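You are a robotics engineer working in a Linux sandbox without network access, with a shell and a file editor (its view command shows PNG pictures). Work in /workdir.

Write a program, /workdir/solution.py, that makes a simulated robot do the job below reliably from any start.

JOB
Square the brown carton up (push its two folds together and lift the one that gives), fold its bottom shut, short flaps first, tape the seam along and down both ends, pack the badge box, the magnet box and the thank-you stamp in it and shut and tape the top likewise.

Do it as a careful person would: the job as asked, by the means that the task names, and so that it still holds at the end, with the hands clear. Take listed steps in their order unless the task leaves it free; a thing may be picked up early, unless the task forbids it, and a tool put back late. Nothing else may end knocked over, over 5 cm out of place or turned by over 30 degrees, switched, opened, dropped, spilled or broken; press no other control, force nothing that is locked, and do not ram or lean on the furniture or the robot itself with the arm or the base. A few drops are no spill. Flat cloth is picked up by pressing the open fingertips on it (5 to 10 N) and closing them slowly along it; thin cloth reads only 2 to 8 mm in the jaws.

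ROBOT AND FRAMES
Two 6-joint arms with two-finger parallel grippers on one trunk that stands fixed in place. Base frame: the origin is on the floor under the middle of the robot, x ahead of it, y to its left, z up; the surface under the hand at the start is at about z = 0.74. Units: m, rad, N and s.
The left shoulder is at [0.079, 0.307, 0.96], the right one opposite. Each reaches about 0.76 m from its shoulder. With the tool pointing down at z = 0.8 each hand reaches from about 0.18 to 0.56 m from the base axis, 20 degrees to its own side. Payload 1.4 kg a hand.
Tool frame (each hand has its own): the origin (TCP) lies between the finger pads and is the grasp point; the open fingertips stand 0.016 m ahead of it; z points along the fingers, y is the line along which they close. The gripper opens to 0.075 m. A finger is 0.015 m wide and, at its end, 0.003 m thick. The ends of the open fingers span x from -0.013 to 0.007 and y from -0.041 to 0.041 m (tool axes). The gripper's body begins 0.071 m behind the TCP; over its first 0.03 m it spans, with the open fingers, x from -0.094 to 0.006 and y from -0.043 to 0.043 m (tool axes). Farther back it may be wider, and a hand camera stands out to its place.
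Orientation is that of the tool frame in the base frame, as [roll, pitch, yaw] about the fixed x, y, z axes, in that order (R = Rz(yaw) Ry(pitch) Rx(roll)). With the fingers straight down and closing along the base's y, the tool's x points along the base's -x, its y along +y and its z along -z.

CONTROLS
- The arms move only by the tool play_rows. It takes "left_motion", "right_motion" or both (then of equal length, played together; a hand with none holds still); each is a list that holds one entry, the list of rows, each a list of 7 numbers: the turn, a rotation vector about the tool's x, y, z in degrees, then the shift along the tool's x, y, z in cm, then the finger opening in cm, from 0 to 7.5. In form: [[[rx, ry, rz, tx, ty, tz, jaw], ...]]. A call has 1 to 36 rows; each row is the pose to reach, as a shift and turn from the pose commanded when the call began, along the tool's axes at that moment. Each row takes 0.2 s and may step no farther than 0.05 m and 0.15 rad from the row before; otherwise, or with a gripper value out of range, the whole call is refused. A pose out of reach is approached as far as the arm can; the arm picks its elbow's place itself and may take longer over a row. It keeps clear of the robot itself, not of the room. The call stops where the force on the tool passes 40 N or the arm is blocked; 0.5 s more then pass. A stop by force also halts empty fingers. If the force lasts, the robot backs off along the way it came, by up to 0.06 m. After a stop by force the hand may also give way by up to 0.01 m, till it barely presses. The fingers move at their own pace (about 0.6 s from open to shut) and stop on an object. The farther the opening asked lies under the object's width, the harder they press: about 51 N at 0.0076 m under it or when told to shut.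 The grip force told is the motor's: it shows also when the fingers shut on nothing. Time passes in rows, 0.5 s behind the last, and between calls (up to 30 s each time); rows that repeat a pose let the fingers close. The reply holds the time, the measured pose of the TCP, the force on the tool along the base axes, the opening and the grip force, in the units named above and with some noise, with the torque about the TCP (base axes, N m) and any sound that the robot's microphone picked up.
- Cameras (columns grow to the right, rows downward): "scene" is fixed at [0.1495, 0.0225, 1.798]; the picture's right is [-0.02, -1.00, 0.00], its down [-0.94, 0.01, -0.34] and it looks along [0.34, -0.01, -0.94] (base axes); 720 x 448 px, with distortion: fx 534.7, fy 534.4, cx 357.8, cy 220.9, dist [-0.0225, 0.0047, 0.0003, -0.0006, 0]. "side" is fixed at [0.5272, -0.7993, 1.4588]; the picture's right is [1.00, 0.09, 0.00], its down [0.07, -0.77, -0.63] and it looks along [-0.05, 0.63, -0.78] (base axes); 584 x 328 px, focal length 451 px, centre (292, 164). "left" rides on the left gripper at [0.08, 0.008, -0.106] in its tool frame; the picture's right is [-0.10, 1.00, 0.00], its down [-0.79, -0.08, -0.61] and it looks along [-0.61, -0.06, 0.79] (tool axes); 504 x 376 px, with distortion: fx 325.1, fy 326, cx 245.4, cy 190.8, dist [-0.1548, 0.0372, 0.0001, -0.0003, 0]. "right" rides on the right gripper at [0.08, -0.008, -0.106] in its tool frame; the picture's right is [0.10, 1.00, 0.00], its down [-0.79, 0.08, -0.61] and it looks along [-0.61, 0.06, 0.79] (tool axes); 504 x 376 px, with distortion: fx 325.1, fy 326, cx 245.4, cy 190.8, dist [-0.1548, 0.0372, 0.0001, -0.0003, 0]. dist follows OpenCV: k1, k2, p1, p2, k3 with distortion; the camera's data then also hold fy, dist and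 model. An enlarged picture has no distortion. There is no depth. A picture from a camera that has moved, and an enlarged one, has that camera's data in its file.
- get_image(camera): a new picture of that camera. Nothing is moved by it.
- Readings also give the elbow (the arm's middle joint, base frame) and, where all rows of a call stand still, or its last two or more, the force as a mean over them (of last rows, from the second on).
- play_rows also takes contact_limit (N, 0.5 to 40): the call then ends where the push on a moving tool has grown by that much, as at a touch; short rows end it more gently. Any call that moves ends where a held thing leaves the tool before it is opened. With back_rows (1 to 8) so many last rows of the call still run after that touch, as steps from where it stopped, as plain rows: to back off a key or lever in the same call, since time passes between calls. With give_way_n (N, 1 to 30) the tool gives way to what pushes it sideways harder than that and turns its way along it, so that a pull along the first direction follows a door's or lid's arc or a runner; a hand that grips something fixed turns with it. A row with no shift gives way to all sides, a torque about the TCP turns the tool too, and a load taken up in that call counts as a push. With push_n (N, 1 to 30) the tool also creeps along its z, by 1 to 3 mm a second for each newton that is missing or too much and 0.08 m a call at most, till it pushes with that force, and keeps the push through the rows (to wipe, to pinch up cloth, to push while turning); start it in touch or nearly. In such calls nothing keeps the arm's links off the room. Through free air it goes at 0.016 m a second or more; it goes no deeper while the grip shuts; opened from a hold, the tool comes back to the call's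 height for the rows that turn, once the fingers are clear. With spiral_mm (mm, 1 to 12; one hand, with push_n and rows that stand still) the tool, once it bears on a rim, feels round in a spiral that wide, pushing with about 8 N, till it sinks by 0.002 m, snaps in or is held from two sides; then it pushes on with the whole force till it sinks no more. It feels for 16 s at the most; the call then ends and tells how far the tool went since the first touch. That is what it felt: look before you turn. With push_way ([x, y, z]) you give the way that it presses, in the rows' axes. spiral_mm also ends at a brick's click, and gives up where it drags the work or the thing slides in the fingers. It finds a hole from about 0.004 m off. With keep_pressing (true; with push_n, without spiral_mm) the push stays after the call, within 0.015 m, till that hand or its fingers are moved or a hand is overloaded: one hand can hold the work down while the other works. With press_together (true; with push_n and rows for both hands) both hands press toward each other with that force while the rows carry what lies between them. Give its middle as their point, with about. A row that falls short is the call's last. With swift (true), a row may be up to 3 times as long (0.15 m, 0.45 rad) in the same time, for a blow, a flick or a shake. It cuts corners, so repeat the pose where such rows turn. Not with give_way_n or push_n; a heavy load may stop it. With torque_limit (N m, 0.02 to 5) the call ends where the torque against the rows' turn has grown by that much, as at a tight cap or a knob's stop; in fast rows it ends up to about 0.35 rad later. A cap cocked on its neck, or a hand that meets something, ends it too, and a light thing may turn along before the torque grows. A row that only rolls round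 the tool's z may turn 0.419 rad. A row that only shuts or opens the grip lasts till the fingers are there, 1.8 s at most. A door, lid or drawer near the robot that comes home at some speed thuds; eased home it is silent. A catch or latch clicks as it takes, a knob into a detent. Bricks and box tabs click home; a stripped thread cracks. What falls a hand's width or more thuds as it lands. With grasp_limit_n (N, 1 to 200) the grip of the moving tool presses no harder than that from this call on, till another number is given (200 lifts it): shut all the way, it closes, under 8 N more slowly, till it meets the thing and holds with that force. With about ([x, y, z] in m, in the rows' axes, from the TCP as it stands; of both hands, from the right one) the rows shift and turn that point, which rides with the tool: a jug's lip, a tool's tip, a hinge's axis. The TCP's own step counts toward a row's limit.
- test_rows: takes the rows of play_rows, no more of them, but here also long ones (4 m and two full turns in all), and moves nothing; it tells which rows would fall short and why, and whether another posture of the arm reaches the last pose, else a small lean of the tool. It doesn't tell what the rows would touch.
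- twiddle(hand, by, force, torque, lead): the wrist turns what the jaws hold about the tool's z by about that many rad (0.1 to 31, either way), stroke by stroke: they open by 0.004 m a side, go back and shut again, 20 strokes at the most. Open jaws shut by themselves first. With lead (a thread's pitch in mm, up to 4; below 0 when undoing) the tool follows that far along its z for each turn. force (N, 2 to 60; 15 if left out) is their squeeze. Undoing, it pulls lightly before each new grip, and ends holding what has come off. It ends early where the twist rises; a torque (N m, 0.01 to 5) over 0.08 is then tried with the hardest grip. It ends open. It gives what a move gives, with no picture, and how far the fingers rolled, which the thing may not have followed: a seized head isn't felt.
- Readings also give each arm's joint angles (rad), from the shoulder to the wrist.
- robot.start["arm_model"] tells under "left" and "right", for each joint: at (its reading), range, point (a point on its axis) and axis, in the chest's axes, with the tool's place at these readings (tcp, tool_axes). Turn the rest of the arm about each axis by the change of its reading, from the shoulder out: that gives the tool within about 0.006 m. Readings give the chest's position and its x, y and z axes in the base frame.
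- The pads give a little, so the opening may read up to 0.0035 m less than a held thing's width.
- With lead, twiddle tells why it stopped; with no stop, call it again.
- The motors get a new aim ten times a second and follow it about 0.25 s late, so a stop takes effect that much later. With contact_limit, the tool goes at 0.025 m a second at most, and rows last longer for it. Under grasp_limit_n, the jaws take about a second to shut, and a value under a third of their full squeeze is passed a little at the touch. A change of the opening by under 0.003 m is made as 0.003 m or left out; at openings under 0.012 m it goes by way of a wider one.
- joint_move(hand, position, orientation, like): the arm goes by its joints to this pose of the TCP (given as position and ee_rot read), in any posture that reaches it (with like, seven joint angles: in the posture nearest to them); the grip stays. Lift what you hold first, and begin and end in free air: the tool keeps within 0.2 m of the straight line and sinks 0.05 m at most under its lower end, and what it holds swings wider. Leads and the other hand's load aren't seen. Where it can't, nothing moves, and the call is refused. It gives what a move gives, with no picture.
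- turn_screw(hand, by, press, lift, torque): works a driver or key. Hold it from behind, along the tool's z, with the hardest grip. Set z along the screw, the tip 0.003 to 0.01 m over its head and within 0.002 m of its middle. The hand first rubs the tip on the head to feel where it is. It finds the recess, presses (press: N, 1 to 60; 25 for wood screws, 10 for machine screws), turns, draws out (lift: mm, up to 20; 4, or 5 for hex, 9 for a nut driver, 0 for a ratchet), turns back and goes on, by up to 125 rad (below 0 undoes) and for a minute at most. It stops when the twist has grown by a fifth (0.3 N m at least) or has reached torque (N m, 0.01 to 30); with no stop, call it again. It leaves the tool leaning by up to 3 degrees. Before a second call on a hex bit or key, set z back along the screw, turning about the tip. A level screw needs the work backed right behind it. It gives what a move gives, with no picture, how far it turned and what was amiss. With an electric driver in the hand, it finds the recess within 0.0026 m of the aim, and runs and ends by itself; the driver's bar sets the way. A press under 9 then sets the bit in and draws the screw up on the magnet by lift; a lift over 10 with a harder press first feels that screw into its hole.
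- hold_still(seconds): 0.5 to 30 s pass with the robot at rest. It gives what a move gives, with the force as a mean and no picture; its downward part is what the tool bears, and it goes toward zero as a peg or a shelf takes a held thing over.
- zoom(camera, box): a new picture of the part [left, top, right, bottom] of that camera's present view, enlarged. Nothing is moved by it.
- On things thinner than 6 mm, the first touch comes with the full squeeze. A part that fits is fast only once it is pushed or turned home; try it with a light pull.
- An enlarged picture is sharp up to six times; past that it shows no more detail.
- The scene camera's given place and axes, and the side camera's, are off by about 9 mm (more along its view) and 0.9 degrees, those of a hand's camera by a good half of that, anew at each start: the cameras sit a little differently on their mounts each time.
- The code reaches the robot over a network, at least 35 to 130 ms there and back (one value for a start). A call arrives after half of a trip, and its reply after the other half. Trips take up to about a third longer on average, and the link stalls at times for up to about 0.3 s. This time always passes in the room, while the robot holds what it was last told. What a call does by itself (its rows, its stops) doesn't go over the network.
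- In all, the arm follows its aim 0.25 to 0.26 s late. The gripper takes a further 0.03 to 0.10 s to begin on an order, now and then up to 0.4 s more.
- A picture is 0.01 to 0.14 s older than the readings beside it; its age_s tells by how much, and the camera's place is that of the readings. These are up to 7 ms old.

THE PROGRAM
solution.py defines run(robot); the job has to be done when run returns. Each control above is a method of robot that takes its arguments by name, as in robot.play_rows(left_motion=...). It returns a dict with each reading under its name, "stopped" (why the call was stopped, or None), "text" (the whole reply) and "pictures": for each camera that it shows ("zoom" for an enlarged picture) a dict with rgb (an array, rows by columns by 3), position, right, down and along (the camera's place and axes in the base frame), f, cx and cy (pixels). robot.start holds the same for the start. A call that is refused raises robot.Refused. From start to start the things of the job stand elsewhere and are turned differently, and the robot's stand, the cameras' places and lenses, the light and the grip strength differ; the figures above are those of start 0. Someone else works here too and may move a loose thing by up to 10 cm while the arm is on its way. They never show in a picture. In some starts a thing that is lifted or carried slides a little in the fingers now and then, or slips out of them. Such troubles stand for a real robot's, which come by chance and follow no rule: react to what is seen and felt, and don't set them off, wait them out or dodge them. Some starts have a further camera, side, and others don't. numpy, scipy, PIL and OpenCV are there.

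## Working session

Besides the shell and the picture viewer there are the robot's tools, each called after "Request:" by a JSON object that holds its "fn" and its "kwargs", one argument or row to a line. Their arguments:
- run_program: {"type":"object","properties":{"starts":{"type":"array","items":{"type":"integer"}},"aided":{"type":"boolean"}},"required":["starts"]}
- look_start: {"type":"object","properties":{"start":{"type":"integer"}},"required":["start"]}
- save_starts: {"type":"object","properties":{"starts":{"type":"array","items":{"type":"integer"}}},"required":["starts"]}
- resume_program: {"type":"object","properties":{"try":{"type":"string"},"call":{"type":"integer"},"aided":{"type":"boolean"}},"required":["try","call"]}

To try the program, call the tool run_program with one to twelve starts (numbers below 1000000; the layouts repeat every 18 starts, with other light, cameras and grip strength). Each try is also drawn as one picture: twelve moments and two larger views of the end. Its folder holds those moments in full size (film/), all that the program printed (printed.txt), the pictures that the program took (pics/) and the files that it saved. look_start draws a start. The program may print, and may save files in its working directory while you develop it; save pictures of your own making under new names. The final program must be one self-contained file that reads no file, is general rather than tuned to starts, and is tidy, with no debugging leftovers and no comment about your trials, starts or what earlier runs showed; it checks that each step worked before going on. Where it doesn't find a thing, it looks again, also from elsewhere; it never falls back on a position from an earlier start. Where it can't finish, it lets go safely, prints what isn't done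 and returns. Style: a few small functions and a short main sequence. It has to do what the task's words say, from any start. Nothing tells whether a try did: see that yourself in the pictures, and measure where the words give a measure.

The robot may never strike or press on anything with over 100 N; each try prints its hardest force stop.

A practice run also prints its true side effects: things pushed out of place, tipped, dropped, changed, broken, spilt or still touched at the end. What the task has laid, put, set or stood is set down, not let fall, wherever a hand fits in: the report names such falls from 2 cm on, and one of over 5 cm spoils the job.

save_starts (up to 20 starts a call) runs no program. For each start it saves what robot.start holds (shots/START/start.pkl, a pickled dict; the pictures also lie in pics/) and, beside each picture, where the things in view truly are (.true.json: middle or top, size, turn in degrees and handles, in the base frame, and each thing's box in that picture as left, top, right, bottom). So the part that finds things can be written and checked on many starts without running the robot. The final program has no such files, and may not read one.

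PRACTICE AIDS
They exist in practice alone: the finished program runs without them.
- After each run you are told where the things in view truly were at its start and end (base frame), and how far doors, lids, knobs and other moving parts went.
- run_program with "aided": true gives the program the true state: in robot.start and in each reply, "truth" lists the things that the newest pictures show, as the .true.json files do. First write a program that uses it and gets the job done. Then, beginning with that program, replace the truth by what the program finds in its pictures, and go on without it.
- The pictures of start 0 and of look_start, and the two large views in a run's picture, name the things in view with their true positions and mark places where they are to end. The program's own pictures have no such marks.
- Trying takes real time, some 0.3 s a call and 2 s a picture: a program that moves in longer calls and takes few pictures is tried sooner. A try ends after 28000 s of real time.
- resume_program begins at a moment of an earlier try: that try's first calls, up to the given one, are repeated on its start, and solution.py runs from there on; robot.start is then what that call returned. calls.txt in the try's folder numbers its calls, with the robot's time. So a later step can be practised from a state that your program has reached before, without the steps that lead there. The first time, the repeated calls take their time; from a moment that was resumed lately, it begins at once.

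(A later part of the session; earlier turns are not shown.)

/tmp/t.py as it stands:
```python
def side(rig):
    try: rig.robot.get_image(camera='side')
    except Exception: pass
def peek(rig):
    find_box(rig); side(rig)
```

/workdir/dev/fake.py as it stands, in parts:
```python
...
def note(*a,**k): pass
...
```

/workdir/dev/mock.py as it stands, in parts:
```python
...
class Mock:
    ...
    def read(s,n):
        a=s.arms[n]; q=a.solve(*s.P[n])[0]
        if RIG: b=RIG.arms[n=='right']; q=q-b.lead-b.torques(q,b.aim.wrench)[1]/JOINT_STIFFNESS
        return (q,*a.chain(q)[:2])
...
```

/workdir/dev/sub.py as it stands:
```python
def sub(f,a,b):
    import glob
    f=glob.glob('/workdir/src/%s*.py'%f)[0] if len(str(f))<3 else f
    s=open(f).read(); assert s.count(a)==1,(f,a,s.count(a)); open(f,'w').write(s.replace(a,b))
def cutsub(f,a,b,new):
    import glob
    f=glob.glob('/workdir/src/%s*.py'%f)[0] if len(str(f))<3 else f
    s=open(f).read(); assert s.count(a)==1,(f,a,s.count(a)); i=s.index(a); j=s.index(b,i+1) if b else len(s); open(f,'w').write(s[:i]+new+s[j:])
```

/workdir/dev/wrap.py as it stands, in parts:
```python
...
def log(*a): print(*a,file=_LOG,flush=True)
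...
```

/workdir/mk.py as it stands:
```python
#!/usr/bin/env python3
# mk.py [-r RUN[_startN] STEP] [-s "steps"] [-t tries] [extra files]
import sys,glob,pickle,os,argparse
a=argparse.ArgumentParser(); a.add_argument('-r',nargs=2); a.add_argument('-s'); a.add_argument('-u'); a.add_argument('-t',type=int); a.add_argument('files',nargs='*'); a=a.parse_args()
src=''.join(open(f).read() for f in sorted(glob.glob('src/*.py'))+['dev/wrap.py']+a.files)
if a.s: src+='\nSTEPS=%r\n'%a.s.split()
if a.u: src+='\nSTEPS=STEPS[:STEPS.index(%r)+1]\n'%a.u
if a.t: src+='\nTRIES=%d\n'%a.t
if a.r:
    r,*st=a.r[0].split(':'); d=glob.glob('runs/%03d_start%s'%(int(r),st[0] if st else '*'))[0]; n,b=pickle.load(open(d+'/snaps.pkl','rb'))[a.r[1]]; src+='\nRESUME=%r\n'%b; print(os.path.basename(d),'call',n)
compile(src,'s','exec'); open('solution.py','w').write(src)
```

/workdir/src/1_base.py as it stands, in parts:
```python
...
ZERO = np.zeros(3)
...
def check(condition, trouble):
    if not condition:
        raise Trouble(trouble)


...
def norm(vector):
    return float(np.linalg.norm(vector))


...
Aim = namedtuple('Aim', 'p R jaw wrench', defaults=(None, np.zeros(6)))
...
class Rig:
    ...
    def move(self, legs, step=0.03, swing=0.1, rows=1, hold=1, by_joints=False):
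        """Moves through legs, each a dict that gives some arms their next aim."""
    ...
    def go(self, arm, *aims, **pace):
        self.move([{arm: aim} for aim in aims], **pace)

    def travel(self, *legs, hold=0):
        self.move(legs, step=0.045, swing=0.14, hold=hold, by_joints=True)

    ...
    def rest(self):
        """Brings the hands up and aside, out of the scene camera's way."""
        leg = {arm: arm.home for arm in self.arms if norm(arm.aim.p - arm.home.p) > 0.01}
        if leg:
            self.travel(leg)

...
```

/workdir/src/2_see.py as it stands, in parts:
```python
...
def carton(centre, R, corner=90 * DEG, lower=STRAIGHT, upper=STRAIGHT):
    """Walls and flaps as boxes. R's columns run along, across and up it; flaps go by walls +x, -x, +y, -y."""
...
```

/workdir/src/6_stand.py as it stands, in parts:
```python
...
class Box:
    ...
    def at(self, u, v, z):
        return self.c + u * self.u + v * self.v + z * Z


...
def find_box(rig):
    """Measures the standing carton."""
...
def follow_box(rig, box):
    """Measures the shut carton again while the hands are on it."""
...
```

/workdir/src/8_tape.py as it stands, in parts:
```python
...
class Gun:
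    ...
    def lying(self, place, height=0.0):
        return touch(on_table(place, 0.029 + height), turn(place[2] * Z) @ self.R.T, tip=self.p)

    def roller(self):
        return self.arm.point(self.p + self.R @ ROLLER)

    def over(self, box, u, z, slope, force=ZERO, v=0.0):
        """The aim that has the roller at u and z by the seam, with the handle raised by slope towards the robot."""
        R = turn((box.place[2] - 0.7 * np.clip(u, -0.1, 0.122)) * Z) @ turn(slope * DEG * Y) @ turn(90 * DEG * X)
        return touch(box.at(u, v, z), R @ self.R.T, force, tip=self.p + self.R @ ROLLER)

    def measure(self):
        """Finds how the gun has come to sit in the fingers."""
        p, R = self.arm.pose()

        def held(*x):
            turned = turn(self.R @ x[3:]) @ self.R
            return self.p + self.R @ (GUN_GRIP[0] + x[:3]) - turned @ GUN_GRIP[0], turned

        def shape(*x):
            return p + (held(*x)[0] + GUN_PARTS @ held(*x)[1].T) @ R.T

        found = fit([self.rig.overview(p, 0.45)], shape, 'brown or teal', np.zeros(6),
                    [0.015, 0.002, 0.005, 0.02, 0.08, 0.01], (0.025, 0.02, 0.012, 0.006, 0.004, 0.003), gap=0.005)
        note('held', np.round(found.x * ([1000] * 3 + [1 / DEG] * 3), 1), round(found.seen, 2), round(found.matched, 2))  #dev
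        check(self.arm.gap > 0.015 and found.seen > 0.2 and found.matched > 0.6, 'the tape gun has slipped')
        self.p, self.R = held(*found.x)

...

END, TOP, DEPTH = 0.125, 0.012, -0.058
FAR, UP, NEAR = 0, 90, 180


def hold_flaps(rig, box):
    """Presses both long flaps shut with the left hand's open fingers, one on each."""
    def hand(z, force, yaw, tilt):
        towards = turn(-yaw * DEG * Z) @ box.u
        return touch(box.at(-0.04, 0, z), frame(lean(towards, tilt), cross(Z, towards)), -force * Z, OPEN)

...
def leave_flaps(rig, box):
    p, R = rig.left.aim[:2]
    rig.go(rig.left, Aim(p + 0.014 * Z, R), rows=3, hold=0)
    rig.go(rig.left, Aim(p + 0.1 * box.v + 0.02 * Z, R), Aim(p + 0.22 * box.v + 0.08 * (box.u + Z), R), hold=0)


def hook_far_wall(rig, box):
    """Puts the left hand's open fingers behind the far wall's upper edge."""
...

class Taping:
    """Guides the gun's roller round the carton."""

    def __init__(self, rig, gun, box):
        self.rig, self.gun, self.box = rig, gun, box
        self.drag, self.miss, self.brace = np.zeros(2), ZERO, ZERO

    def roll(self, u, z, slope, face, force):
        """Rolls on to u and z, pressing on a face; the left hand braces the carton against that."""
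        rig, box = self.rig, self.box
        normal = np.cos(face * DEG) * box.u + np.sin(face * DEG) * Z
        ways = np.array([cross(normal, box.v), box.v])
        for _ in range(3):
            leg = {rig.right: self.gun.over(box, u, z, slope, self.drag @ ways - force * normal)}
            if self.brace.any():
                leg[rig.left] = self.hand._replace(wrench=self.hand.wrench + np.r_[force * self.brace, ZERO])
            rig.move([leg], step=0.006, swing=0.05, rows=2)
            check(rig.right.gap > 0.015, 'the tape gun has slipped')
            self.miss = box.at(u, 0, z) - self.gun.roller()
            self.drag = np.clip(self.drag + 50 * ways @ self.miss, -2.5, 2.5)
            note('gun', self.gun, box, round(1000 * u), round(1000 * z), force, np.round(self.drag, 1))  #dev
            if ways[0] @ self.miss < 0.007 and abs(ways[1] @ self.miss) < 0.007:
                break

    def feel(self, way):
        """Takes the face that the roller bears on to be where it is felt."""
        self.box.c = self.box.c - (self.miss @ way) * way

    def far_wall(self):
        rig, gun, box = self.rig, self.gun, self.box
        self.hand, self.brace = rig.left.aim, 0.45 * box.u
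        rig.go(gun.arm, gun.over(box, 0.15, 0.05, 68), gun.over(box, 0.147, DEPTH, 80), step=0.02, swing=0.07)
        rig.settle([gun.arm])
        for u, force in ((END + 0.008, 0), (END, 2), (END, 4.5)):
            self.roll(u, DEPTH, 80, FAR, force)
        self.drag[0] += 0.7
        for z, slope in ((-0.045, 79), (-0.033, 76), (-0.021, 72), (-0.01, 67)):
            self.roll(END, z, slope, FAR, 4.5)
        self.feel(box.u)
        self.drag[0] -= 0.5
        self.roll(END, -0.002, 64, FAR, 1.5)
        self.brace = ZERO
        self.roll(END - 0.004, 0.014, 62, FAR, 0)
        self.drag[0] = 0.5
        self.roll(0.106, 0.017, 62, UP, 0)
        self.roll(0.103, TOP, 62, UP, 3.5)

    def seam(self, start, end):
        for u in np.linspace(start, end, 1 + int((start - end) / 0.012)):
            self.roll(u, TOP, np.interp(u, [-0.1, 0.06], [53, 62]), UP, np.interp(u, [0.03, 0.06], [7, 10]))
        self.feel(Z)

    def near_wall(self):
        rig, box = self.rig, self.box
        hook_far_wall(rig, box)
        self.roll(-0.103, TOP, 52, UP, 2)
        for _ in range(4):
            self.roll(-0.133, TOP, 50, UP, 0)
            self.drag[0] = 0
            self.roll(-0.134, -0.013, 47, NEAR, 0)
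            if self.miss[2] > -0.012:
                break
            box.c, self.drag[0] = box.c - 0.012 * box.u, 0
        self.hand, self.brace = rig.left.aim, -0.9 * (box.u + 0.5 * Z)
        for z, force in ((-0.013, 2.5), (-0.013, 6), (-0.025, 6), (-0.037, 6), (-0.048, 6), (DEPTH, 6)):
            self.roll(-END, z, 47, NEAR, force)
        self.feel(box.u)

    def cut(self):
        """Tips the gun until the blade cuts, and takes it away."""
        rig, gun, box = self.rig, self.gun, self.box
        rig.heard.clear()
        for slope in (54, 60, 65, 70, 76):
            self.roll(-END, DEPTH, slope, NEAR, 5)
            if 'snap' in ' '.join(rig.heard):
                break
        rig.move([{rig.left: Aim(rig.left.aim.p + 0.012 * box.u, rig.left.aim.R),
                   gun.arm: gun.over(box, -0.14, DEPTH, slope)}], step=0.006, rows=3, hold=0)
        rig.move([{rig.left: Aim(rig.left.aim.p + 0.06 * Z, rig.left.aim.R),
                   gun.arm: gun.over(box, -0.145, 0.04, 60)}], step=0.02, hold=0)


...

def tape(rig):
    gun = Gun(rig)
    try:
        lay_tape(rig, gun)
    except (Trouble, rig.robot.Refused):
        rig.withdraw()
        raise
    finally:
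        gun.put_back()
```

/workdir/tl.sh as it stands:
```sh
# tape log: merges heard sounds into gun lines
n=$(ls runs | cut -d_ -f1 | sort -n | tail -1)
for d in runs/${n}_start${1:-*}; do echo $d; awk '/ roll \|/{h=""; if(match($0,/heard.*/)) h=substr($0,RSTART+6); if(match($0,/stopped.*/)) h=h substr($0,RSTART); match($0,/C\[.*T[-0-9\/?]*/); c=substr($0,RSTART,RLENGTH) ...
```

```bash
cd /workdir && grep -E "^==|TROUBLE" runs/074*/log.txt | cut -c1-200;  ./tl.sh | sed -n '/== tape/,$p' | tail -n +9 | grep -v "withdraw\|back_off"
```

```text
== fold_short_flaps #136 223s C[365 -24 866] el-90 az17 W88 B0/0/0/-5 T0/0/1/0
== fold_long_flaps #146 244s C[365 -24 866] el-90 az22 W87 B104/104/0/-5 T0/0/0/0
== tape #177 300s C[358 -41 866] el-90 az17 W87 B95/94/46/46 T0/0/1/1
== end #334 545s C[291 -72 866] el-90 az-1 W92 B94/94/90/90 T0/0/1/1
#188 323s hold_flaps |l[317 -56 964] e[-2 -1 -2]1d F[1 -4 1] g75 C[358 -41 866] el-90 az17 W87 B95/94/46/46 T0/0/1/1
#189 328s hold_flaps |l[313 -53 920] e[-6 2 -2]2d F[1 -1 20] g75 C[361 -37 866] el-90 az14 W87 B95/94/90/90 T0/0/2/-1
  box [360 -40] [14 88 2 95 95 90 90] 0.8 1.0 true C[361 -37 866] el-90 az14 W87 B95/94/90/90 T0/0/2/-1
#191 334s lay_tape |l[313 -53 920] e[-6 3 -2]2d F[0 0 21] g75 |r[392 -113 1166] e[-1 -1 0]1d F[-4 1 -6] g22 C[360 -37 866] el-90 az14 W87 B95/94/90/90 T0/0/2/-1
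  held [ 6.   2.8 -0.5  0.5  0.9  0.8] 0.62 0.89
#193 338s far_wall |l[314 -52 920] e[-5 3 -2]2d F[0 -1 20] g75 |r[496 13 1053] e[-1 1 4]1d F[-5 0 -6] g22 C[360 -37 866] el-90 az14 W87 B95/94/90/90 T0/0/2/-1
#194 339s far_wall |l[314 -52 920] e[-5 3 -2]2d F[0 0 21] g75 |r[497 13 1057] e[0 1 7]1d F[-2 0 -5] g22 C[360 -37 866] el-90 az14 W87 B95/94/90/90 T0/0/2/-1
#195 340s far_wall |l[314 -52 920] e[-5 3 -2]2d F[0 0 20] g75 |r[497 13 1051] e[0 1 2]1d F[1 0 -3] g22 C[360 -37 866] el-90 az14 W87 B95/94/90/90 T0/0/2/-1
#196   gun 133 -58 0 [ 0.3 -0. ] true [132 1 -68] read [135 1 -63] al 80 C[360 -37 866] az14 T0/0/2/-1 
#197   gun 125 -58 2 [ 0.6 -0.2] true [125 2 -69] read [129 3 -64] al 81 C[360 -38 866] az14 T0/0/2/-1 
#198   gun 125 -58 4.5 [ 0.9 -0.3] true [125 2 -69] read [128 2 -64] al 81 C[360 -38 866] az14 T0/0/2/-1 
#199   gun 125 -45 4.5 [ 1.6 -0.4] true [127 1 -52] read [128 2 -47] al 79 C[360 -38 866] az14 T0/0/2/-1 
#200   gun 125 -33 4.5 [ 1.6 -0.5] true [126 1 -37] read [129 3 -32] al 76 C[360 -38 866] az14 T0/0/2/-1 rip
#201   gun 125 -21 4.5 [ 1.3 -0.6] true [127 0 -22] read [128 2 -16] al 72 C[360 -38 866] az14 T0/0/2/-1 
#202   gun 125 -10 4.5 [ 1.2 -0.6] true [127 0 -13] read [128 1 -7] al 67 C[360 -38 866] az14 T0/0/2/-1 rip
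#203   gun 125 -2 1.5 [ 0.7 -0.6] true [127 -2 -8] read [124 0 -3] al 65 C[360 -38 866] az14 T0/0/2/-1 
#204   gun 121 14 0 [ 0.6 -0.6] true [132 -2 12] read [129 -2 17] al 61 C[360 -38 866] az14 T0/0/2/-1 
#205   gun 106 17 0 [ 0.7 -0.4] true [113 -4 12] read [111 -3 17] al 62 C[360 -38 866] az14 T0/0/2/-1 
#206   gun 103 12 3.5 [ 1.4 -0.2] true [119 -6 6] read [117 -4 12] al 60 C[360 -38 866] az14 T0/0/2/0 rip
#207   gun 103 12 3.5 [2.1 0. ] true [119 -6 6] read [117 -4 13] al 60 C[360 -38 866] az14 T0/0/2/0 
#208   gun 103 12 3.5 [2.5 0.2] true [119 -6 6] read [117 -4 13] al 60 C[360 -38 866] az14 T0/0/2/0 
#209   gun 100 12 10.0 [2.5 0.5] true [120 -6 7] read [116 -5 13] al 60 C[360 -39 866] az14 T0/0/1/0 
#210   gun 100 12 10.0 [2.5 0.7] true [119 -6 7] read [115 -5 12] al 60 C[360 -39 866] az14 T0/0/1/0 
#211   gun 100 12 10.0 [2.5 1. ] true [119 -6 7] read [115 -5 12] al 60 C[360 -39 866] az14 T0/0/1/0 
#212   gun 88 12 10.0 [2.5 1.3] true [119 -7 6] read [109 -7 11] al 57 C[360 -39 866] az14 T0/0/1/0 
#213   gun 88 12 10.0 [2.5 1.6] true [119 -7 6] read [109 -7 11] al 57 C[360 -39 866] az14 T0/0/1/0 
#214   gun 88 12 10.0 [2.5 2. ] true [120 -7 6] read [109 -7 10] al 57 C[360 -39 866] az14 T0/0/1/0 
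#215   gun 75 12 10.0 [2.5 2.4] true [119 -5 6] read [106 -8 10] al 55 C[360 -39 866] az14 T0/0/1/0 
#216   gun 75 12 10.0 [2.5 2.5] true [120 -6 6] read [105 -8 10] al 55 C[360 -39 866] az14 T0/0/1/0 
#217   gun 75 12 10.0 [2.5 2.5] true [120 -6 6] read [105 -8 9] al 55 C[360 -39 866] az14 T0/0/1/0 
#218 372s leave_flaps |l[314 -47 925] e[-6 8 -10]2d F[-2 0 -3] g75 |r[363 -21 1083] e[-9 -4 -26]9d F[5 0 -1] g22 C[270 -78 866] el-90 az3 W88 B95/94/90/90 T0/0/1/0 heard:rip
#219 374s leave_flaps |l[346 181 997] e[4 3 -5]2d F[-1 0 -2] g75 |r[363 -21 1082] e[-9 -4 -26]9d F[4 1 -1] g22 C[269 -78 866] el-90 az3 W88 B95/94/90/90 T0/0/1/0
  box [395 -55] [15 90 3 95 95 90 90] 0.08 0.46 true C[269 -78 866] el-90 az3 W88 B95/94/90/90 T0/0/1/0
#221   gun 62 12 10.0 [1.3 2.5] true [134 35 -35] read [37 -8 -24] al 70 C[269 -79 866] az3 T0/0/1/0 
#222   gun 62 12 10.0 [0.1 2.5] true [133 35 -36] read [39 -8 -24] al 70 C[269 -79 866] az3 T0/0/1/0 snap
#223   gun 62 12 10.0 [-1.   2.5] true [133 34 -36] read [39 -9 -24] al 70 C[269 -79 866] az3 T0/0/1/0 
#224   gun 50 12 8.992307692307692 [-1.6  2.5] true [138 34 -35] read [39 -11 -23] al 66 C[268 -80 867] az3 T0/0/1/0 
#225   gun 50 12 8.992307692307692 [-2.1  2.5] true [138 34 -36] read [39 -12 -24] al 66 C[268 -80 866] az3 T0/0/1/0 
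#226   gun 50 12 8.992307692307692 [-2.5  2.5] true [137 34 -36] read [39 -12 -24] al 66 C[268 -80 866] az3 T0/0/1/0 
#227   gun 38 12 7.784615384615385 [-2.5  2.5] true [137 32 -28] read [37 -13 -17] al 63 C[268 -80 866] az3 T0/0/1/0 
#228   gun 38 12 7.784615384615385 [-2.5  2.5] true [137 32 -28] read [37 -13 -17] al 63 C[268 -80 866] az3 T0/0/1/0 
#229   gun 38 12 7.784615384615385 [-2.5  2.5] true [137 32 -28] read [37 -13 -17] al 63 C[268 -80 866] az3 T0/0/1/0 
#230   gun 26 12 7.0 [-2.   2.5] true [137 33 -22] read [35 -13 -9] al 61 C[268 -80 869] az2 T0/0/1/0 
#231   gun 26 12 7.0 [-1.5  2.5] true [137 33 -22] read [35 -13 -9] al 61 C[268 -80 869] az2 T0/0/1/0 
#232   gun 26 12 7.0 [-1.1  2.5] true [137 33 -22] read [35 -13 -9] al 61 C[268 -80 869] az2 T0/0/1/0 
#233   gun 14 12 7.0 [-0.1  2.5] true [139 34 -17] read [33 -13 0] al 57 C[267 -81 873] az2 T0/0/1/0 
#234   gun 14 12 7.0 [0.9 2.5] true [139 34 -17] read [33 -13 0] al 57 C[267 -81 873] az2 T0/0/1/0 
#235   gun 14 12 7.0 [1.8 2.5] true [140 34 -16] read [31 -14 0] al 57 C[267 -81 874] az2 T0/0/1/0 
#236   gun 2 12 7.0 [2.5 2.5] true [139 36 -10] read [28 -14 10] al 55 C[266 -81 878] az2 T0/0/1/0 
#237   gun 2 12 7.0 [2.5 2.5] true [139 35 -10] read [28 -14 10] al 55 C[266 -81 878] az2 T0/0/1/0 
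#238   gun 2 12 7.0 [2.5 2.5] true [139 35 -10] read [28 -15 10] al 55 C[266 -81 878] az2 T0/0/1/0 
#239   gun -10 12 7.0 [2.5 2.5] true [138 35 -8] read [23 -18 13] al 53 C[265 -83 880] az1 T0/0/1/0 
#240   gun -10 12 7.0 [2.5 2.5] true [138 35 -8] read [23 -18 13] al 53 C[265 -83 880] az1 T0/0/1/0 
#241   gun -10 12 7.0 [2.5 2.5] true [137 34 -8] read [23 -18 12] al 53 C[265 -83 880] az1 T0/0/1/0 
#242   gun -23 12 7.0 [2.5 2.5] true [139 35 -2] read [16 -20 20] al 49 C[264 -85 884] az1 T0/0/1/0 
#243   gun -23 12 7.0 [2.5 2.5] true [140 35 -1] read [16 -20 20] al 49 C[264 -85 884] az1 T0/0/1/0 
#244   gun -23 12 7.0 [2.5 2.5] true [140 35 -1] read [16 -20 20] al 49 C[264 -85 884] az1 T0/0/1/0 
#245   gun -35 12 7.0 [2.5 2.5] true [138 34 3] read [12 -21 27] al 47 C[263 -86 888] az-0 T0/0/1/0 
#246   gun -35 12 7.0 [2.5 2.5] true [137 34 3] read [12 -21 27] al 47 C[263 -86 887] az-0 T0/0/1/0 
#247   gun -35 12 7.0 [2.5 2.5] true [137 34 3] read [12 -21 26] al 47 C[263 -86 887] az-0 T0/0/1/0 
#248   gun -47 12 7.0 [2.5 2.5] true [137 36 9] read [6 -22 33] al 44 C[262 -87 891] az-1 T0/0/1/0 
#249   gun -47 12 7.0 [2.5 2.5] true [137 36 9] read [6 -22 33] al 44 C[262 -87 891] az-1 T0/0/1/0 
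#250   gun -47 12 7.0 [2.5 2.5] true [137 36 9] read [6 -22 33] al 44 C[262 -87 891] az-1 T0/0/1/0 
#251   gun -59 12 7.0 [2.5 2.5] true [136 36 13] read [1 -23 39] al 41 C[261 -89 895] az-2 T0/0/1/0 
#252   gun -59 12 7.0 [2.5 2.5] true [137 36 14] read [0 -23 39] al 41 C[261 -89 894] az-2 T0/0/1/0 
#253   gun -59 12 7.0 [2.5 2.5] true [137 36 14] read [0 -23 39] al 41 C[261 -89 894] az-2 T0/0/1/0 
#254   gun -71 12 7.0 [2.5 2.5] true [136 37 20] read [-5 -23 47] al 38 C[259 -90 899] az-2 T0/0/1/0 
#255   gun -71 12 7.0 [2.5 2.5] true [136 36 20] read [-5 -23 47] al 38 C[259 -89 898] az-2 T0/0/1/0 
#256   gun -71 12 7.0 [2.5 2.5] true [136 36 20] read [-5 -23 47] al 38 C[259 -89 898] az-2 T0/0/1/0 
#257   gun -83 12 7.0 [2.5 2.5] true [136 37 27] read [-11 -21 54] al 34 C[257 -89 903] az-2 T0/0/1/0 
#258   gun -83 12 7.0 [2.5 2.5] true [136 37 27] read [-11 -21 54] al 34 C[257 -89 902] az-2 T0/0/1/0 
#259   gun -83 12 7.0 [2.5 2.5] true [134 35 25] read [-11 -21 54] al 35 C[257 -89 902] az-2 T0/0/1/0 
#260   gun -95 12 7.0 [2.5 2.5] true [132 36 33] read [-19 -20 65] al 32 C[254 -89 908] az-3 T0/0/1/0 
#261   gun -95 12 7.0 [2.5 2.5] true [132 37 33] read [-20 -20 64] al 32 C[254 -90 908] az-3 T0/0/1/0 
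#262   gun -95 12 7.0 [2.5 2.5] true [132 36 33] read [-20 -20 64] al 32 C[254 -89 908] az-3 T0/0/1/0 
  box [371 -59] [15 90 3 95 95 90 90] 0.03 0.62 true C[254 -89 908] el-66 az-3 W92 B95/94/90/90 T0/0/1/0
#264 434s hook_far_wall |l[509 -14 1000] e[1 -3 -7]2d F[-5 3 -4] g75 |r[215 -73 1115] e[30 2 19]17d F[11 3 3] g23 C[255 -89 908] el-67 az-3 W92 B95/94/90/90 T0/0/1/0
#265 435s hook_far_wall |l[489 -16 943] e[-2 -1 -6]1d F[4 -2 0] g75 |r[215 -73 1115] e[30 2 19]17d F[12 3 4] g23 C[255 -89 908] el-67 az-3 W92 B95/94/90/90 T0/0/1/0
#266   gun -103 12 2 [2.5 2.2] true [116 35 64] read [-61 6 55] al 35 C[239 -80 930] az4 T0/0/1/0 
#267   gun -103 12 2 [2.5 1.8] true [116 35 64] read [-61 7 56] al 35 C[239 -80 930] az4 T0/0/1/0 
#268   gun -103 12 2 [2.5 1.4] true [116 36 63] read [-61 8 55] al 36 C[239 -80 930] az4 T0/0/1/0 
#269   gun -133 12 0 [2.5 0.7] true [105 34 82] read [-93 14 76] al 29 C[224 -80 946] az5 T0/0/1/0 
#270   gun -133 12 0 [2.5 0. ] true [104 34 80] read [-93 14 75] al 29 C[224 -80 946] az5 T0/0/1/0 
#271   gun -133 12 0 [ 2.5 -0.6] true [104 32 79] read [-92 12 75] al 29 C[225 -80 946] az4 T0/0/1/0 
#272   gun -134 -13 0 [ 2.5 -0.8] true [115 29 76] read [-76 3 66] al 22 C[230 -81 940] az3 T0/0/1/0 
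#273   gun -134 -13 0 [ 2.5 -0.1] true [116 31 71] read [-67 -13 56] al 22 C[237 -88 934] az-2 T0/0/1/0 
#274   gun -134 -13 0 [2.5 0.6] true [117 28 71] read [-67 -15 55] al 22 C[237 -88 933] az-2 T0/0/1/0 
#275   gun -133 12 0 [2.5 1. ] true [108 31 73] read [-72 -8 66] al 29 C[231 -88 940] az-2 T0/0/1/0 
#276   gun -133 12 0 [2.5 0.9] true [108 38 75] read [-77 2 70] al 29 C[225 -87 945] az-1 T0/0/1/0 
#277   gun -133 12 0 [2.5 0.8] true [109 38 77] read [-77 2 70] al 29 C[225 -87 945] az-1 T0/0/1/0 
#278   gun -134 -13 0 [2.5 0.7] true [109 38 77] read [-74 4 71] al 22 C[225 -87 944] az-1 T0/0/1/0 
#279   gun -134 -13 0 [2.5 0.7] true [111 39 78] read [-71 -1 68] al 21 C[226 -89 943] az-3 T0/0/1/0 
#280   gun -134 -13 0 [2.5 0.8] true [111 39 79] read [-71 -1 68] al 21 C[226 -89 942] az-3 T0/0/1/0 
#281   gun -133 12 0 [2.5 0.7] true [105 39 79] read [-71 1 74] al 27 C[222 -89 947] az-3 T0/0/1/0 
#282   gun -133 12 0 [2.5 0.7] true [107 38 80] read [-72 1 73] al 27 C[221 -88 948] az-2 T0/0/1/0 
#283   gun -133 12 0 [2.5 0.6] true [106 40 80] read [-73 1 74] al 27 C[221 -88 948] az-2 T0/0/1/0 
#284   gun -134 -13 0 [2.5 0.4] true [106 40 82] read [-72 4 75] al 21 C[220 -88 948] az-2 T0/0/1/0 
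#285   gun -134 -13 0 [2.5 0.3] true [106 42 81] read [-70 2 72] al 21 C[221 -89 947] az-3 T0/0/1/0 
#286   gun -134 -13 0 [2.5 0.4] true [108 39 80] read [-68 -1 71] al 21 C[223 -89 946] az-3 T0/0/1/0 
#287   gun -133 12 0 [2.5 0.4] true [102 41 83] read [-67 0 77] al 26 C[218 -90 950] az-4 T0/0/1/0 
#288   gun -133 12 0 [2.5 0.3] true [100 40 85] read [-72 2 80] al 27 C[215 -89 952] az-3 T0/0/1/0 
#289   gun -133 12 0 [2.5 0.2] true [100 40 85] read [-73 2 79] al 27 C[215 -89 952] az-3 T0/0/1/0 
#290   gun -134 -13 0 [2.5 0. ] true [101 39 85] read [-69 3 78] al 20 C[217 -89 950] az-3 T0/0/1/0 
#291   gun -134 -13 0 [ 2.5 -0.1] true [101 39 84] read [-69 2 76] al 20 C[217 -89 950] az-3 T0/0/1/0 
#292   gun -134 -13 0 [ 2.5 -0.1] true [102 39 84] read [-68 2 76] al 20 C[217 -89 950] az-3 T0/0/1/0 
#293   gun -125 -13 2.5 [ 2.5 -0.2] true [102 39 85] read [-55 1 78] al 19 C[218 -90 950] az-4 T0/0/1/0 
#294   gun -125 -13 2.5 [ 2.5 -0.1] true [103 39 85] read [-54 -2 75] al 19 C[218 -90 949] az-4 T0/0/1/0 
#295   gun -125 -13 2.5 [2.5 0.1] true [102 39 83] read [-54 -2 75] al 20 C[218 -90 949] az-4 T0/0/1/0 
#296   gun -125 -13 6 [2.5 0.7] true [106 37 83] read [-43 -12 80] al 19 C[222 -91 946] az-5 T0/0/1/0 
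#297   gun -125 -13 6 [2.5 1.4] true [107 35 82] read [-41 -15 80] al 19 C[223 -91 946] az-5 T0/0/1/0 
#298   gun -125 -13 6 [2.5 2.1] true [107 33 82] read [-42 -13 80] al 19 C[223 -90 946] az-4 T0/0/1/0 
#299   gun -125 -25 6 [2.5 2.5] true [110 34 81] read [-35 -12 76] al 18 C[225 -90 944] az-4 T0/0/1/0 
#300   gun -125 -25 6 [2.5 2.5] true [110 33 81] read [-35 -12 77] al 18 C[225 -90 944] az-4 T0/0/1/0 
#301   gun -125 -25 6 [2.5 2.5] true [110 33 81] read [-35 -12 77] al 18 C[225 -90 944] az-4 T0/0/1/0 
#302   gun -125 -37 6 [2.5 2.5] true [112 33 80] read [-31 -12 75] al 16 C[227 -90 942] az-3 T0/0/1/0 
#303   gun -125 -37 6 [2.5 2.5] true [112 33 80] read [-31 -12 75] al 16 C[227 -90 942] az-3 T0/0/1/0 
#304   gun -125 -37 6 [2.5 2.5] true [113 33 81] read [-31 -12 75] al 15 C[227 -90 942] az-3 T0/0/1/0 
#305   gun -125 -48 6 [2.5 2.5] true [114 32 80] read [-28 -12 73] al 14 C[228 -89 941] az-3 T0/0/1/0 
#306   gun -125 -48 6 [2.5 2.5] true [114 32 80] read [-28 -12 73] al 14 C[228 -89 941] az-3 T0/0/1/0 
#307   gun -125 -48 6 [2.5 2.5] true [114 33 81] read [-28 -12 73] al 14 C[228 -90 940] az-3 T0/0/1/0 
#308   gun -125 -58 6 [2.5 2.5] true [116 32 79] read [-23 -15 69] al 13 C[231 -90 939] az-3 T0/0/1/0 
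#309   gun -125 -58 6 [2.5 2.5] true [116 32 79] read [-23 -15 69] al 13 C[231 -90 939] az-3 T0/0/1/0 
#310   gun -125 -58 6 [2.5 2.5] true [116 32 80] read [-23 -15 69] al 13 C[231 -90 938] az-3 T0/0/1/0 
#311   gun -125 -58 5 [2.5 2.3] true [48 24 15] read [-85 5 -31] al 44 C[291 -72 866] az-1 T0/0/1/1 
#312   gun -125 -58 5 [2.5 2. ] true [48 24 15] read [-85 5 -31] al 44 C[291 -72 866] az-1 T0/0/1/1 
#313   gun -125 -58 5 [2.5 1.8] true [48 24 15] read [-84 5 -31] al 44 C[291 -72 866] az-1 T0/0/1/1 
#314   gun -125 -58 5 [2.5 1.5] true [57 27 16] read [-77 6 -31] al 48 C[291 -72 866] az-1 T0/0/1/1 
#315   gun -125 -58 5 [2.5 1.3] true [57 27 16] read [-77 5 -31] al 48 C[291 -72 866] az-1 T0/0/1/1 
#316   gun -125 -58 5 [2.5 1.1] true [58 25 16] read [-76 3 -31] al 48 C[291 -72 866] az-1 T0/0/1/1 
#317   gun -125 -58 5 [2.5 1. ] true [67 27 16] read [-67 3 -31] al 51 C[291 -72 866] az-1 T0/0/1/1 
#318   gun -125 -58 5 [2.5 0.8] true [66 27 15] read [-67 2 -31] al 52 C[291 -72 866] az-1 T0/0/1/1 
#319   gun -125 -58 5 [2.5 0.7] true [66 27 15] read [-67 2 -32] al 52 C[291 -72 866] az-1 T0/0/1/1 
#320   gun -125 -58 5 [2.5 0.6] true [75 29 15] read [-58 3 -31] al 55 C[291 -72 866] az-1 T0/0/1/1 
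#321   gun -125 -58 5 [2.5 0.5] true [76 29 15] read [-57 3 -31] al 55 C[291 -72 866] az-1 T0/0/1/1 
#322   gun -125 -58 5 [2.5 0.3] true [76 29 15] read [-58 3 -31] al 55 C[291 -72 866] az-1 T0/0/1/1 
#323   gun -125 -58 5 [2.5 0.1] true [84 32 16] read [-50 3 -31] al 59 C[291 -72 866] az-1 T0/0/1/1 
#324   gun -125 -58 5 [ 2.5 -0. ] true [84 32 16] read [-50 3 -31] al 59 C[291 -72 866] az-1 T0/0/1/1 
#325   gun -125 -58 5 [ 2.5 -0.2] true [84 32 16] read [-49 3 -31] al 59 C[291 -72 866] az-1 T0/0/1/1 
#326 526s cut |l[487 -11 948] e[-14 1 0]3d F[-4 2 -1] g75 |r[263 -47 1124] e[2 3 24]8d F[2 0 2] g22 C[291 -72 866] el-90 az-1 W92 B94/94/90/90 T0/0/1/1
#327 528s cut |l[499 -18 1014] e[-3 -6 5]2d F[-5 2 -2] g75 |r[202 -68 1192] e[-3 0 7]2d F[0 -1 -6] g22 C[291 -72 866] el-90 az-1 W92 B94/94/90/90 T0/0/1/1
== end #334 545s C[291 -72 866] el-90 az-1 W92 B94/94/90/90 T0/0/1/1
```

```bash
cd /workdir && python3 - <<'EOF'
exec(open('dev/sub.py').read())
sub(8,'''END, TOP, DEPTH = 0.125, 0.012, -0.058
FAR, UP, NEAR = 0, 90, 180
''','''END, TOP, DEPTH = 0.126, 0.013, -0.06
''')
cutsub(8,'class Taping:','def tape(rig)','''class Taping:
    """Guides the gun's roller round the carton. It rolls freely, so it may not press on the corners."""

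    def __init__(self, rig, gun, box):
        self.rig, self.gun, self.box = rig, gun, box
        self.drag, self.miss, self.hand = ZERO, ZERO, None

    def roll(self, u, z, slope, normal=ZERO, force=0.0, tolerance=0.008):
        """Rolls on to u and z, pressing on the face with this normal; the left hand braces the carton against that."""
        rig, box = self.rig, self.box
        for _ in range(5):
            self.drag = self.drag - (self.drag @ normal) * normal
            leg = {rig.right: self.gun.over(box, u, z, slope, self.drag - force * normal)}
            if self.hand:
                leg[rig.left] = self.hand._replace(wrench=self.hand.wrench + np.r_[force * self.brace, ZERO])
            rig.move([leg], step=0.006 if force else 0.012, swing=0.05, rows=2)
            check(rig.right.gap > 0.015, 'the tape gun has slipped')
            self.miss = box.at(u, 0, z) - self.gun.roller()
            stray = self.miss - (self.miss @ normal) * normal
            self.drag = np.clip(self.drag + 60 * stray, -2.5, 2.5)
            note('gun', self.gun, box, round(1000 * u), round(1000 * z), round(force, 1), np.round([box.u, box.v, Z] @ self.drag, 1))  #dev
            if norm(stray) < tolerance:
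                break
        check(norm(stray) < 0.015 and abs(self.miss @ normal) < 0.03, 'the roller does not follow the carton')

    def glide(self, u, z, slope, tolerance=0.012):
        self.drag = 0.5 * self.drag
        self.roll(u, z, slope, tolerance=tolerance)

    def feel(self, way):
        """Takes the face that the roller bears on to be where it is felt."""
        self.box.c = self.box.c - (self.miss @ way) * way

    def far_wall(self):
        rig, gun, box = self.rig, self.gun, self.box
        rig.go(gun.arm, gun.over(box, 0.09, 0.04, 62), step=0.02, hold=0)
        self.roll(0.09, TOP, 62, Z, 2)
        self.feel(Z)
        rig.go(gun.arm, gun.over(box, 0.09, 0.04, 62), gun.over(box, 0.15, 0.04, 68), gun.over(box, 0.147, DEPTH, 80),
               step=0.02, swing=0.07, hold=0)
        self.hand, self.brace = rig.left.aim, 0.45 * box.u
        self.glide(END + 0.01, DEPTH, 80, 0.005)
        self.roll(END, DEPTH, 80, box.u, 2)
        self.roll(END, DEPTH, 80, box.u, 5)
        self.drag = self.drag + 0.7 * Z
        for z, slope in ((-0.048, 79), (-0.036, 76), (-0.024, 72), (-0.013, 68)):
            self.roll(END, z, slope, box.u, 5, 0.005)
        self.feel(box.u)
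        self.glide(END + 0.003, -0.008, 66)
        self.hand = None
        self.glide(END + 0.003, 0.026, 62)
        self.glide(0.1, 0.024, 62, 0.004)
        self.roll(0.1, TOP, 62, Z, 2.5, 0.004)

    def seam(self, start, end):
        for u in np.linspace(start, end, 1 + int((start - end) / 0.012)):
            self.roll(u, TOP, np.interp(u, [-0.1, 0.06], [53, 62]), Z, np.interp(u, [0.03, 0.06], [7, 10]))
        self.feel(Z)

    def near_wall(self):
        rig, box = self.rig, self.box
        hook_far_wall(rig, box)
        self.roll(-0.1, TOP, 53, Z, 6, 0.003)
        self.glide(-0.1, TOP + 0.004, 53)
        self.glide(-END - 0.012, TOP + 0.004, 50, 0.008)
        self.glide(-END - 0.012, -0.014, 47, 0.004)
        self.hand, self.brace = rig.left.aim, -0.9 * (box.u + 0.5 * Z)
        self.roll(-END, -0.014, 47, -box.u, 2.5, 0.004)
        for z in np.linspace(-0.014, DEPTH, 5):
            self.roll(-END, z, 47, -box.u, 6, 0.005)
        self.feel(box.u)

    def cut(self):
        """Tips the gun until the blade cuts, and takes it away."""
        rig, gun, box = self.rig, self.gun, self.box
        rig.heard.clear()
        for slope in (54, 60, 65, 70, 76):
            self.roll(-END, DEPTH, slope, -box.u, 5, 0.012)
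            if 'snap' in ' '.join(rig.heard):
                break
        rig.move([{rig.left: Aim(rig.left.aim.p + 0.012 * box.u, rig.left.aim.R),
                   gun.arm: gun.over(box, -0.14, DEPTH, slope)}], step=0.006, rows=3, hold=0)
        rig.move([{rig.left: Aim(rig.left.aim.p + 0.06 * Z, rig.left.aim.R),
                   gun.arm: gun.over(box, -0.145, 0.04, 60)}], step=0.02, hold=0)


def lay_tape(rig, gun):
    rig.go(gun.arm, gun.lying(gun.place, 0.03), gun.lying(gun.place, 0.15), step=0.02, hold=0)
    box = find_box(rig)
    hold_flaps(rig, box)
    box = follow_box(rig, box)
    rig.travel({gun.arm: gun.over(box, 0.09, 0.08, 55, v=-0.1)}, hold=2)
    gun.measure()
    taping = Taping(rig, gun, box)
    taping.far_wall()
    taping.seam(0.1, 0.075)
    rig.flaps[2:] = 90, 90
    leave_flaps(rig, box)
    taping.box = follow_box(rig, taping.box)
    taping.seam(0.062, -0.09)
    taping.box = follow_box(rig, taping.box)
    taping.near_wall()
    taping.cut()
    rig.rest()


''')
sub(8,'[0.015, 0.002, 0.005, 0.02, 0.08, 0.01]','[0.015, 0.001, 0.005, 0.02, 0.08, 0.005]')
EOF
cat > tl.sh <<'EOF'
# tape log: merges heard sounds into gun lines
n=$(ls runs | cut -d_ -f1 | sort -n | tail -1)
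for d in runs/${n}_start${1:-*}; do echo $d; sed -n "/== ${2:-tape}/,\$p" $d/log.txt | awk '/ roll \|/{h=""; if(match($0,/heard.*/)) h=substr($0,RSTART+6); if(match($0,/stopped.*/)) h=h substr($0,RSTART); match($0,/C\[.*T[-0-9\/?]*/); c=substr($0,RSTART,RLENGTH); sub(/ el.* az/," ",c); sub(/ W.*/,"",c); if(c==lc) c=""; else lc=c; n=$1; next} /^  gun/{sub(/in hand.*roller true/,"T"); sub(/read /,"R"); sub(/  gun /,""); print n,$0,c,h; next} /pic |rest|set_down|bring_to|crease_long|put_back|let_go|withdraw|back_off|reach_for|__init|hold_flaps|lay_tape/{next} {print}' | sed 's/ el-90//; s/ W[0-9]* B/ B/' | cut -c1-180; done
EOF
./mk.py -r 74 tape -s "tape peek" -t 1 /tmp/t.py
```

```text
074_start5 call 177
```

Request:
{"fn": "resume_program", "kwargs": {
  "try": "074_start5",
  "call": 177,
  "aided": true
}}

```text
start 5: the program ran to its end; ended at 482 s after 118 calls; force stops 0; side effects: none; picture: runs/075_start5/film.png
truly, at the start (base frame, m): badge box middle [0.568, 0.063, 0.755], turned -179.0 degrees; brown carton inside top [0.39, -0.209, 0.818], turned -117.0 degrees; magnet box middle [0.428, 0.013, 0.757], turned 23.0 degrees; thank-you stamp middle [0.595, -0.097, 0.752], turned -149.0 degrees; brown carton back wall middle [0.362, -0.363, 0.751], turned to 178.0 degrees (shut 90.0, open 0.0); brown carton back bottom flap middle [0.283, -0.323, 0.751], turned to 0.0 degrees (shut 90.0, open 0.0); brown carton right wall middle [0.346, -0.395, 0.744], turned to 2.0 degrees (shut 90.0, open 0.0); brown carton right bottom flap middle [0.27, -0.356, 0.744], turned to -0.0 degrees (shut 90.0, open 0.0); brown carton back top flap middle [0.441, -0.403, 0.751], turned to 0.0 degrees (shut 90.0, open 0.0); brown carton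 right top flap middle [0.421, -0.433, 0.744], turned to -0.0 degrees (shut 90.0, open 0.0); brown carton front bottom flap middle [0.35, -0.189, 0.742], turned to 0.0 degrees (shut 90.0, open 0.0); brown carton left wall middle [0.446, -0.198, 0.748], turned to 2.0 degrees (shut 90.0, open 0.0); brown carton left bottom flap middle [0.37, -0.16, 0.748], turned to 0.0 degrees (shut 90.0, open 0.0); brown carton front top flap middle [0.509, -0.27, 0.742], turned to 0.0 degrees (shut 90.0, open 0.0); brown carton left top flap middle [0.521, -0.237, 0.748], turned to 0.0 degrees (shut 90.0, open 0.0); teal tape gun middle [0.556, -0.662, 0.769], turned 19.0 degrees
truly, at the end (base frame, m): brown carton middle [0.435, 0.054, 0.866], turned -144.0 degrees; badge box middle [0.408, 0.321, 0.755], turned 179.0 degrees; brown carton inside top [0.48, -0.008, 0.911], turned -144.0 degrees; magnet box middle [0.304, 0.322, 0.757], turned 0.0 degrees; thank-you stamp middle [0.507, 0.32, 0.752], turned -180.0 degrees; brown carton right wall middle [0.387, -0.076, 0.866], turned to 87.6 degrees (shut 90.0, open 0.0); brown carton right bottom flap middle [0.418, -0.055, 0.911], turned to 94.1 degrees (shut 90.0, open 0.0); brown carton front bottom flap middle [0.457, 0.023, 0.917], turned to 90.3 degrees (shut 90.0, open 0.0); brown carton back bottom flap middle [0.497, -0.043, 0.917], turned to 90.4 degrees (shut 90.0, open 0.0); brown carton right top flap middle [0.387, -0.075, 0.782], turned to -0.0 degrees (shut 90.0, open 0.0); brown carton back wall middle [0.52, -0.074, 0.866], turned to 92.4 degrees (shut 90.0, open 0.0)
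truly, parts that move: brown carton back wall turns from 90 (shut) to 0 (open) degrees: 178 at the start, 89.7 to 178 on the way, 92.4 at the end; brown carton back bottom flap turns from 90 (shut) to 0 (open) degrees: 0 at the start, -9.1 to 90.4 on the way, 90.4 at the end; brown carton right wall turns from 90 (shut) to 0 (open) degrees: 2 at the start, 2 to 90.3 on the way, 87.6 at the end; brown carton right bottom flap turns from 90 (shut) to 0 (open) degrees: -0 at the start, -0 to 165.6 on the way, 94.1 at the end; brown carton back top flap turns from 90 (shut) to 0 (open) degrees: 0 at the start, -1.3 to 2.3 on the way, 0.1 at the end; brown carton right top flap turns from 90 (shut) to 0 (open) degrees: -0 at the start, -0 to -0 on the way, -0 at the end; brown carton front bottom flap turns from 90 (shut) to 0 (open) degrees: 0 at the start, -1.5 to 90.4 on the way, 90.3 at the end; brown carton left wall turns from 90 (shut) to 0 (open) degrees: 2 at the start, 2 to 90.3 on the way, 87.6 at the end
tape: the roller does not follow the carton
```

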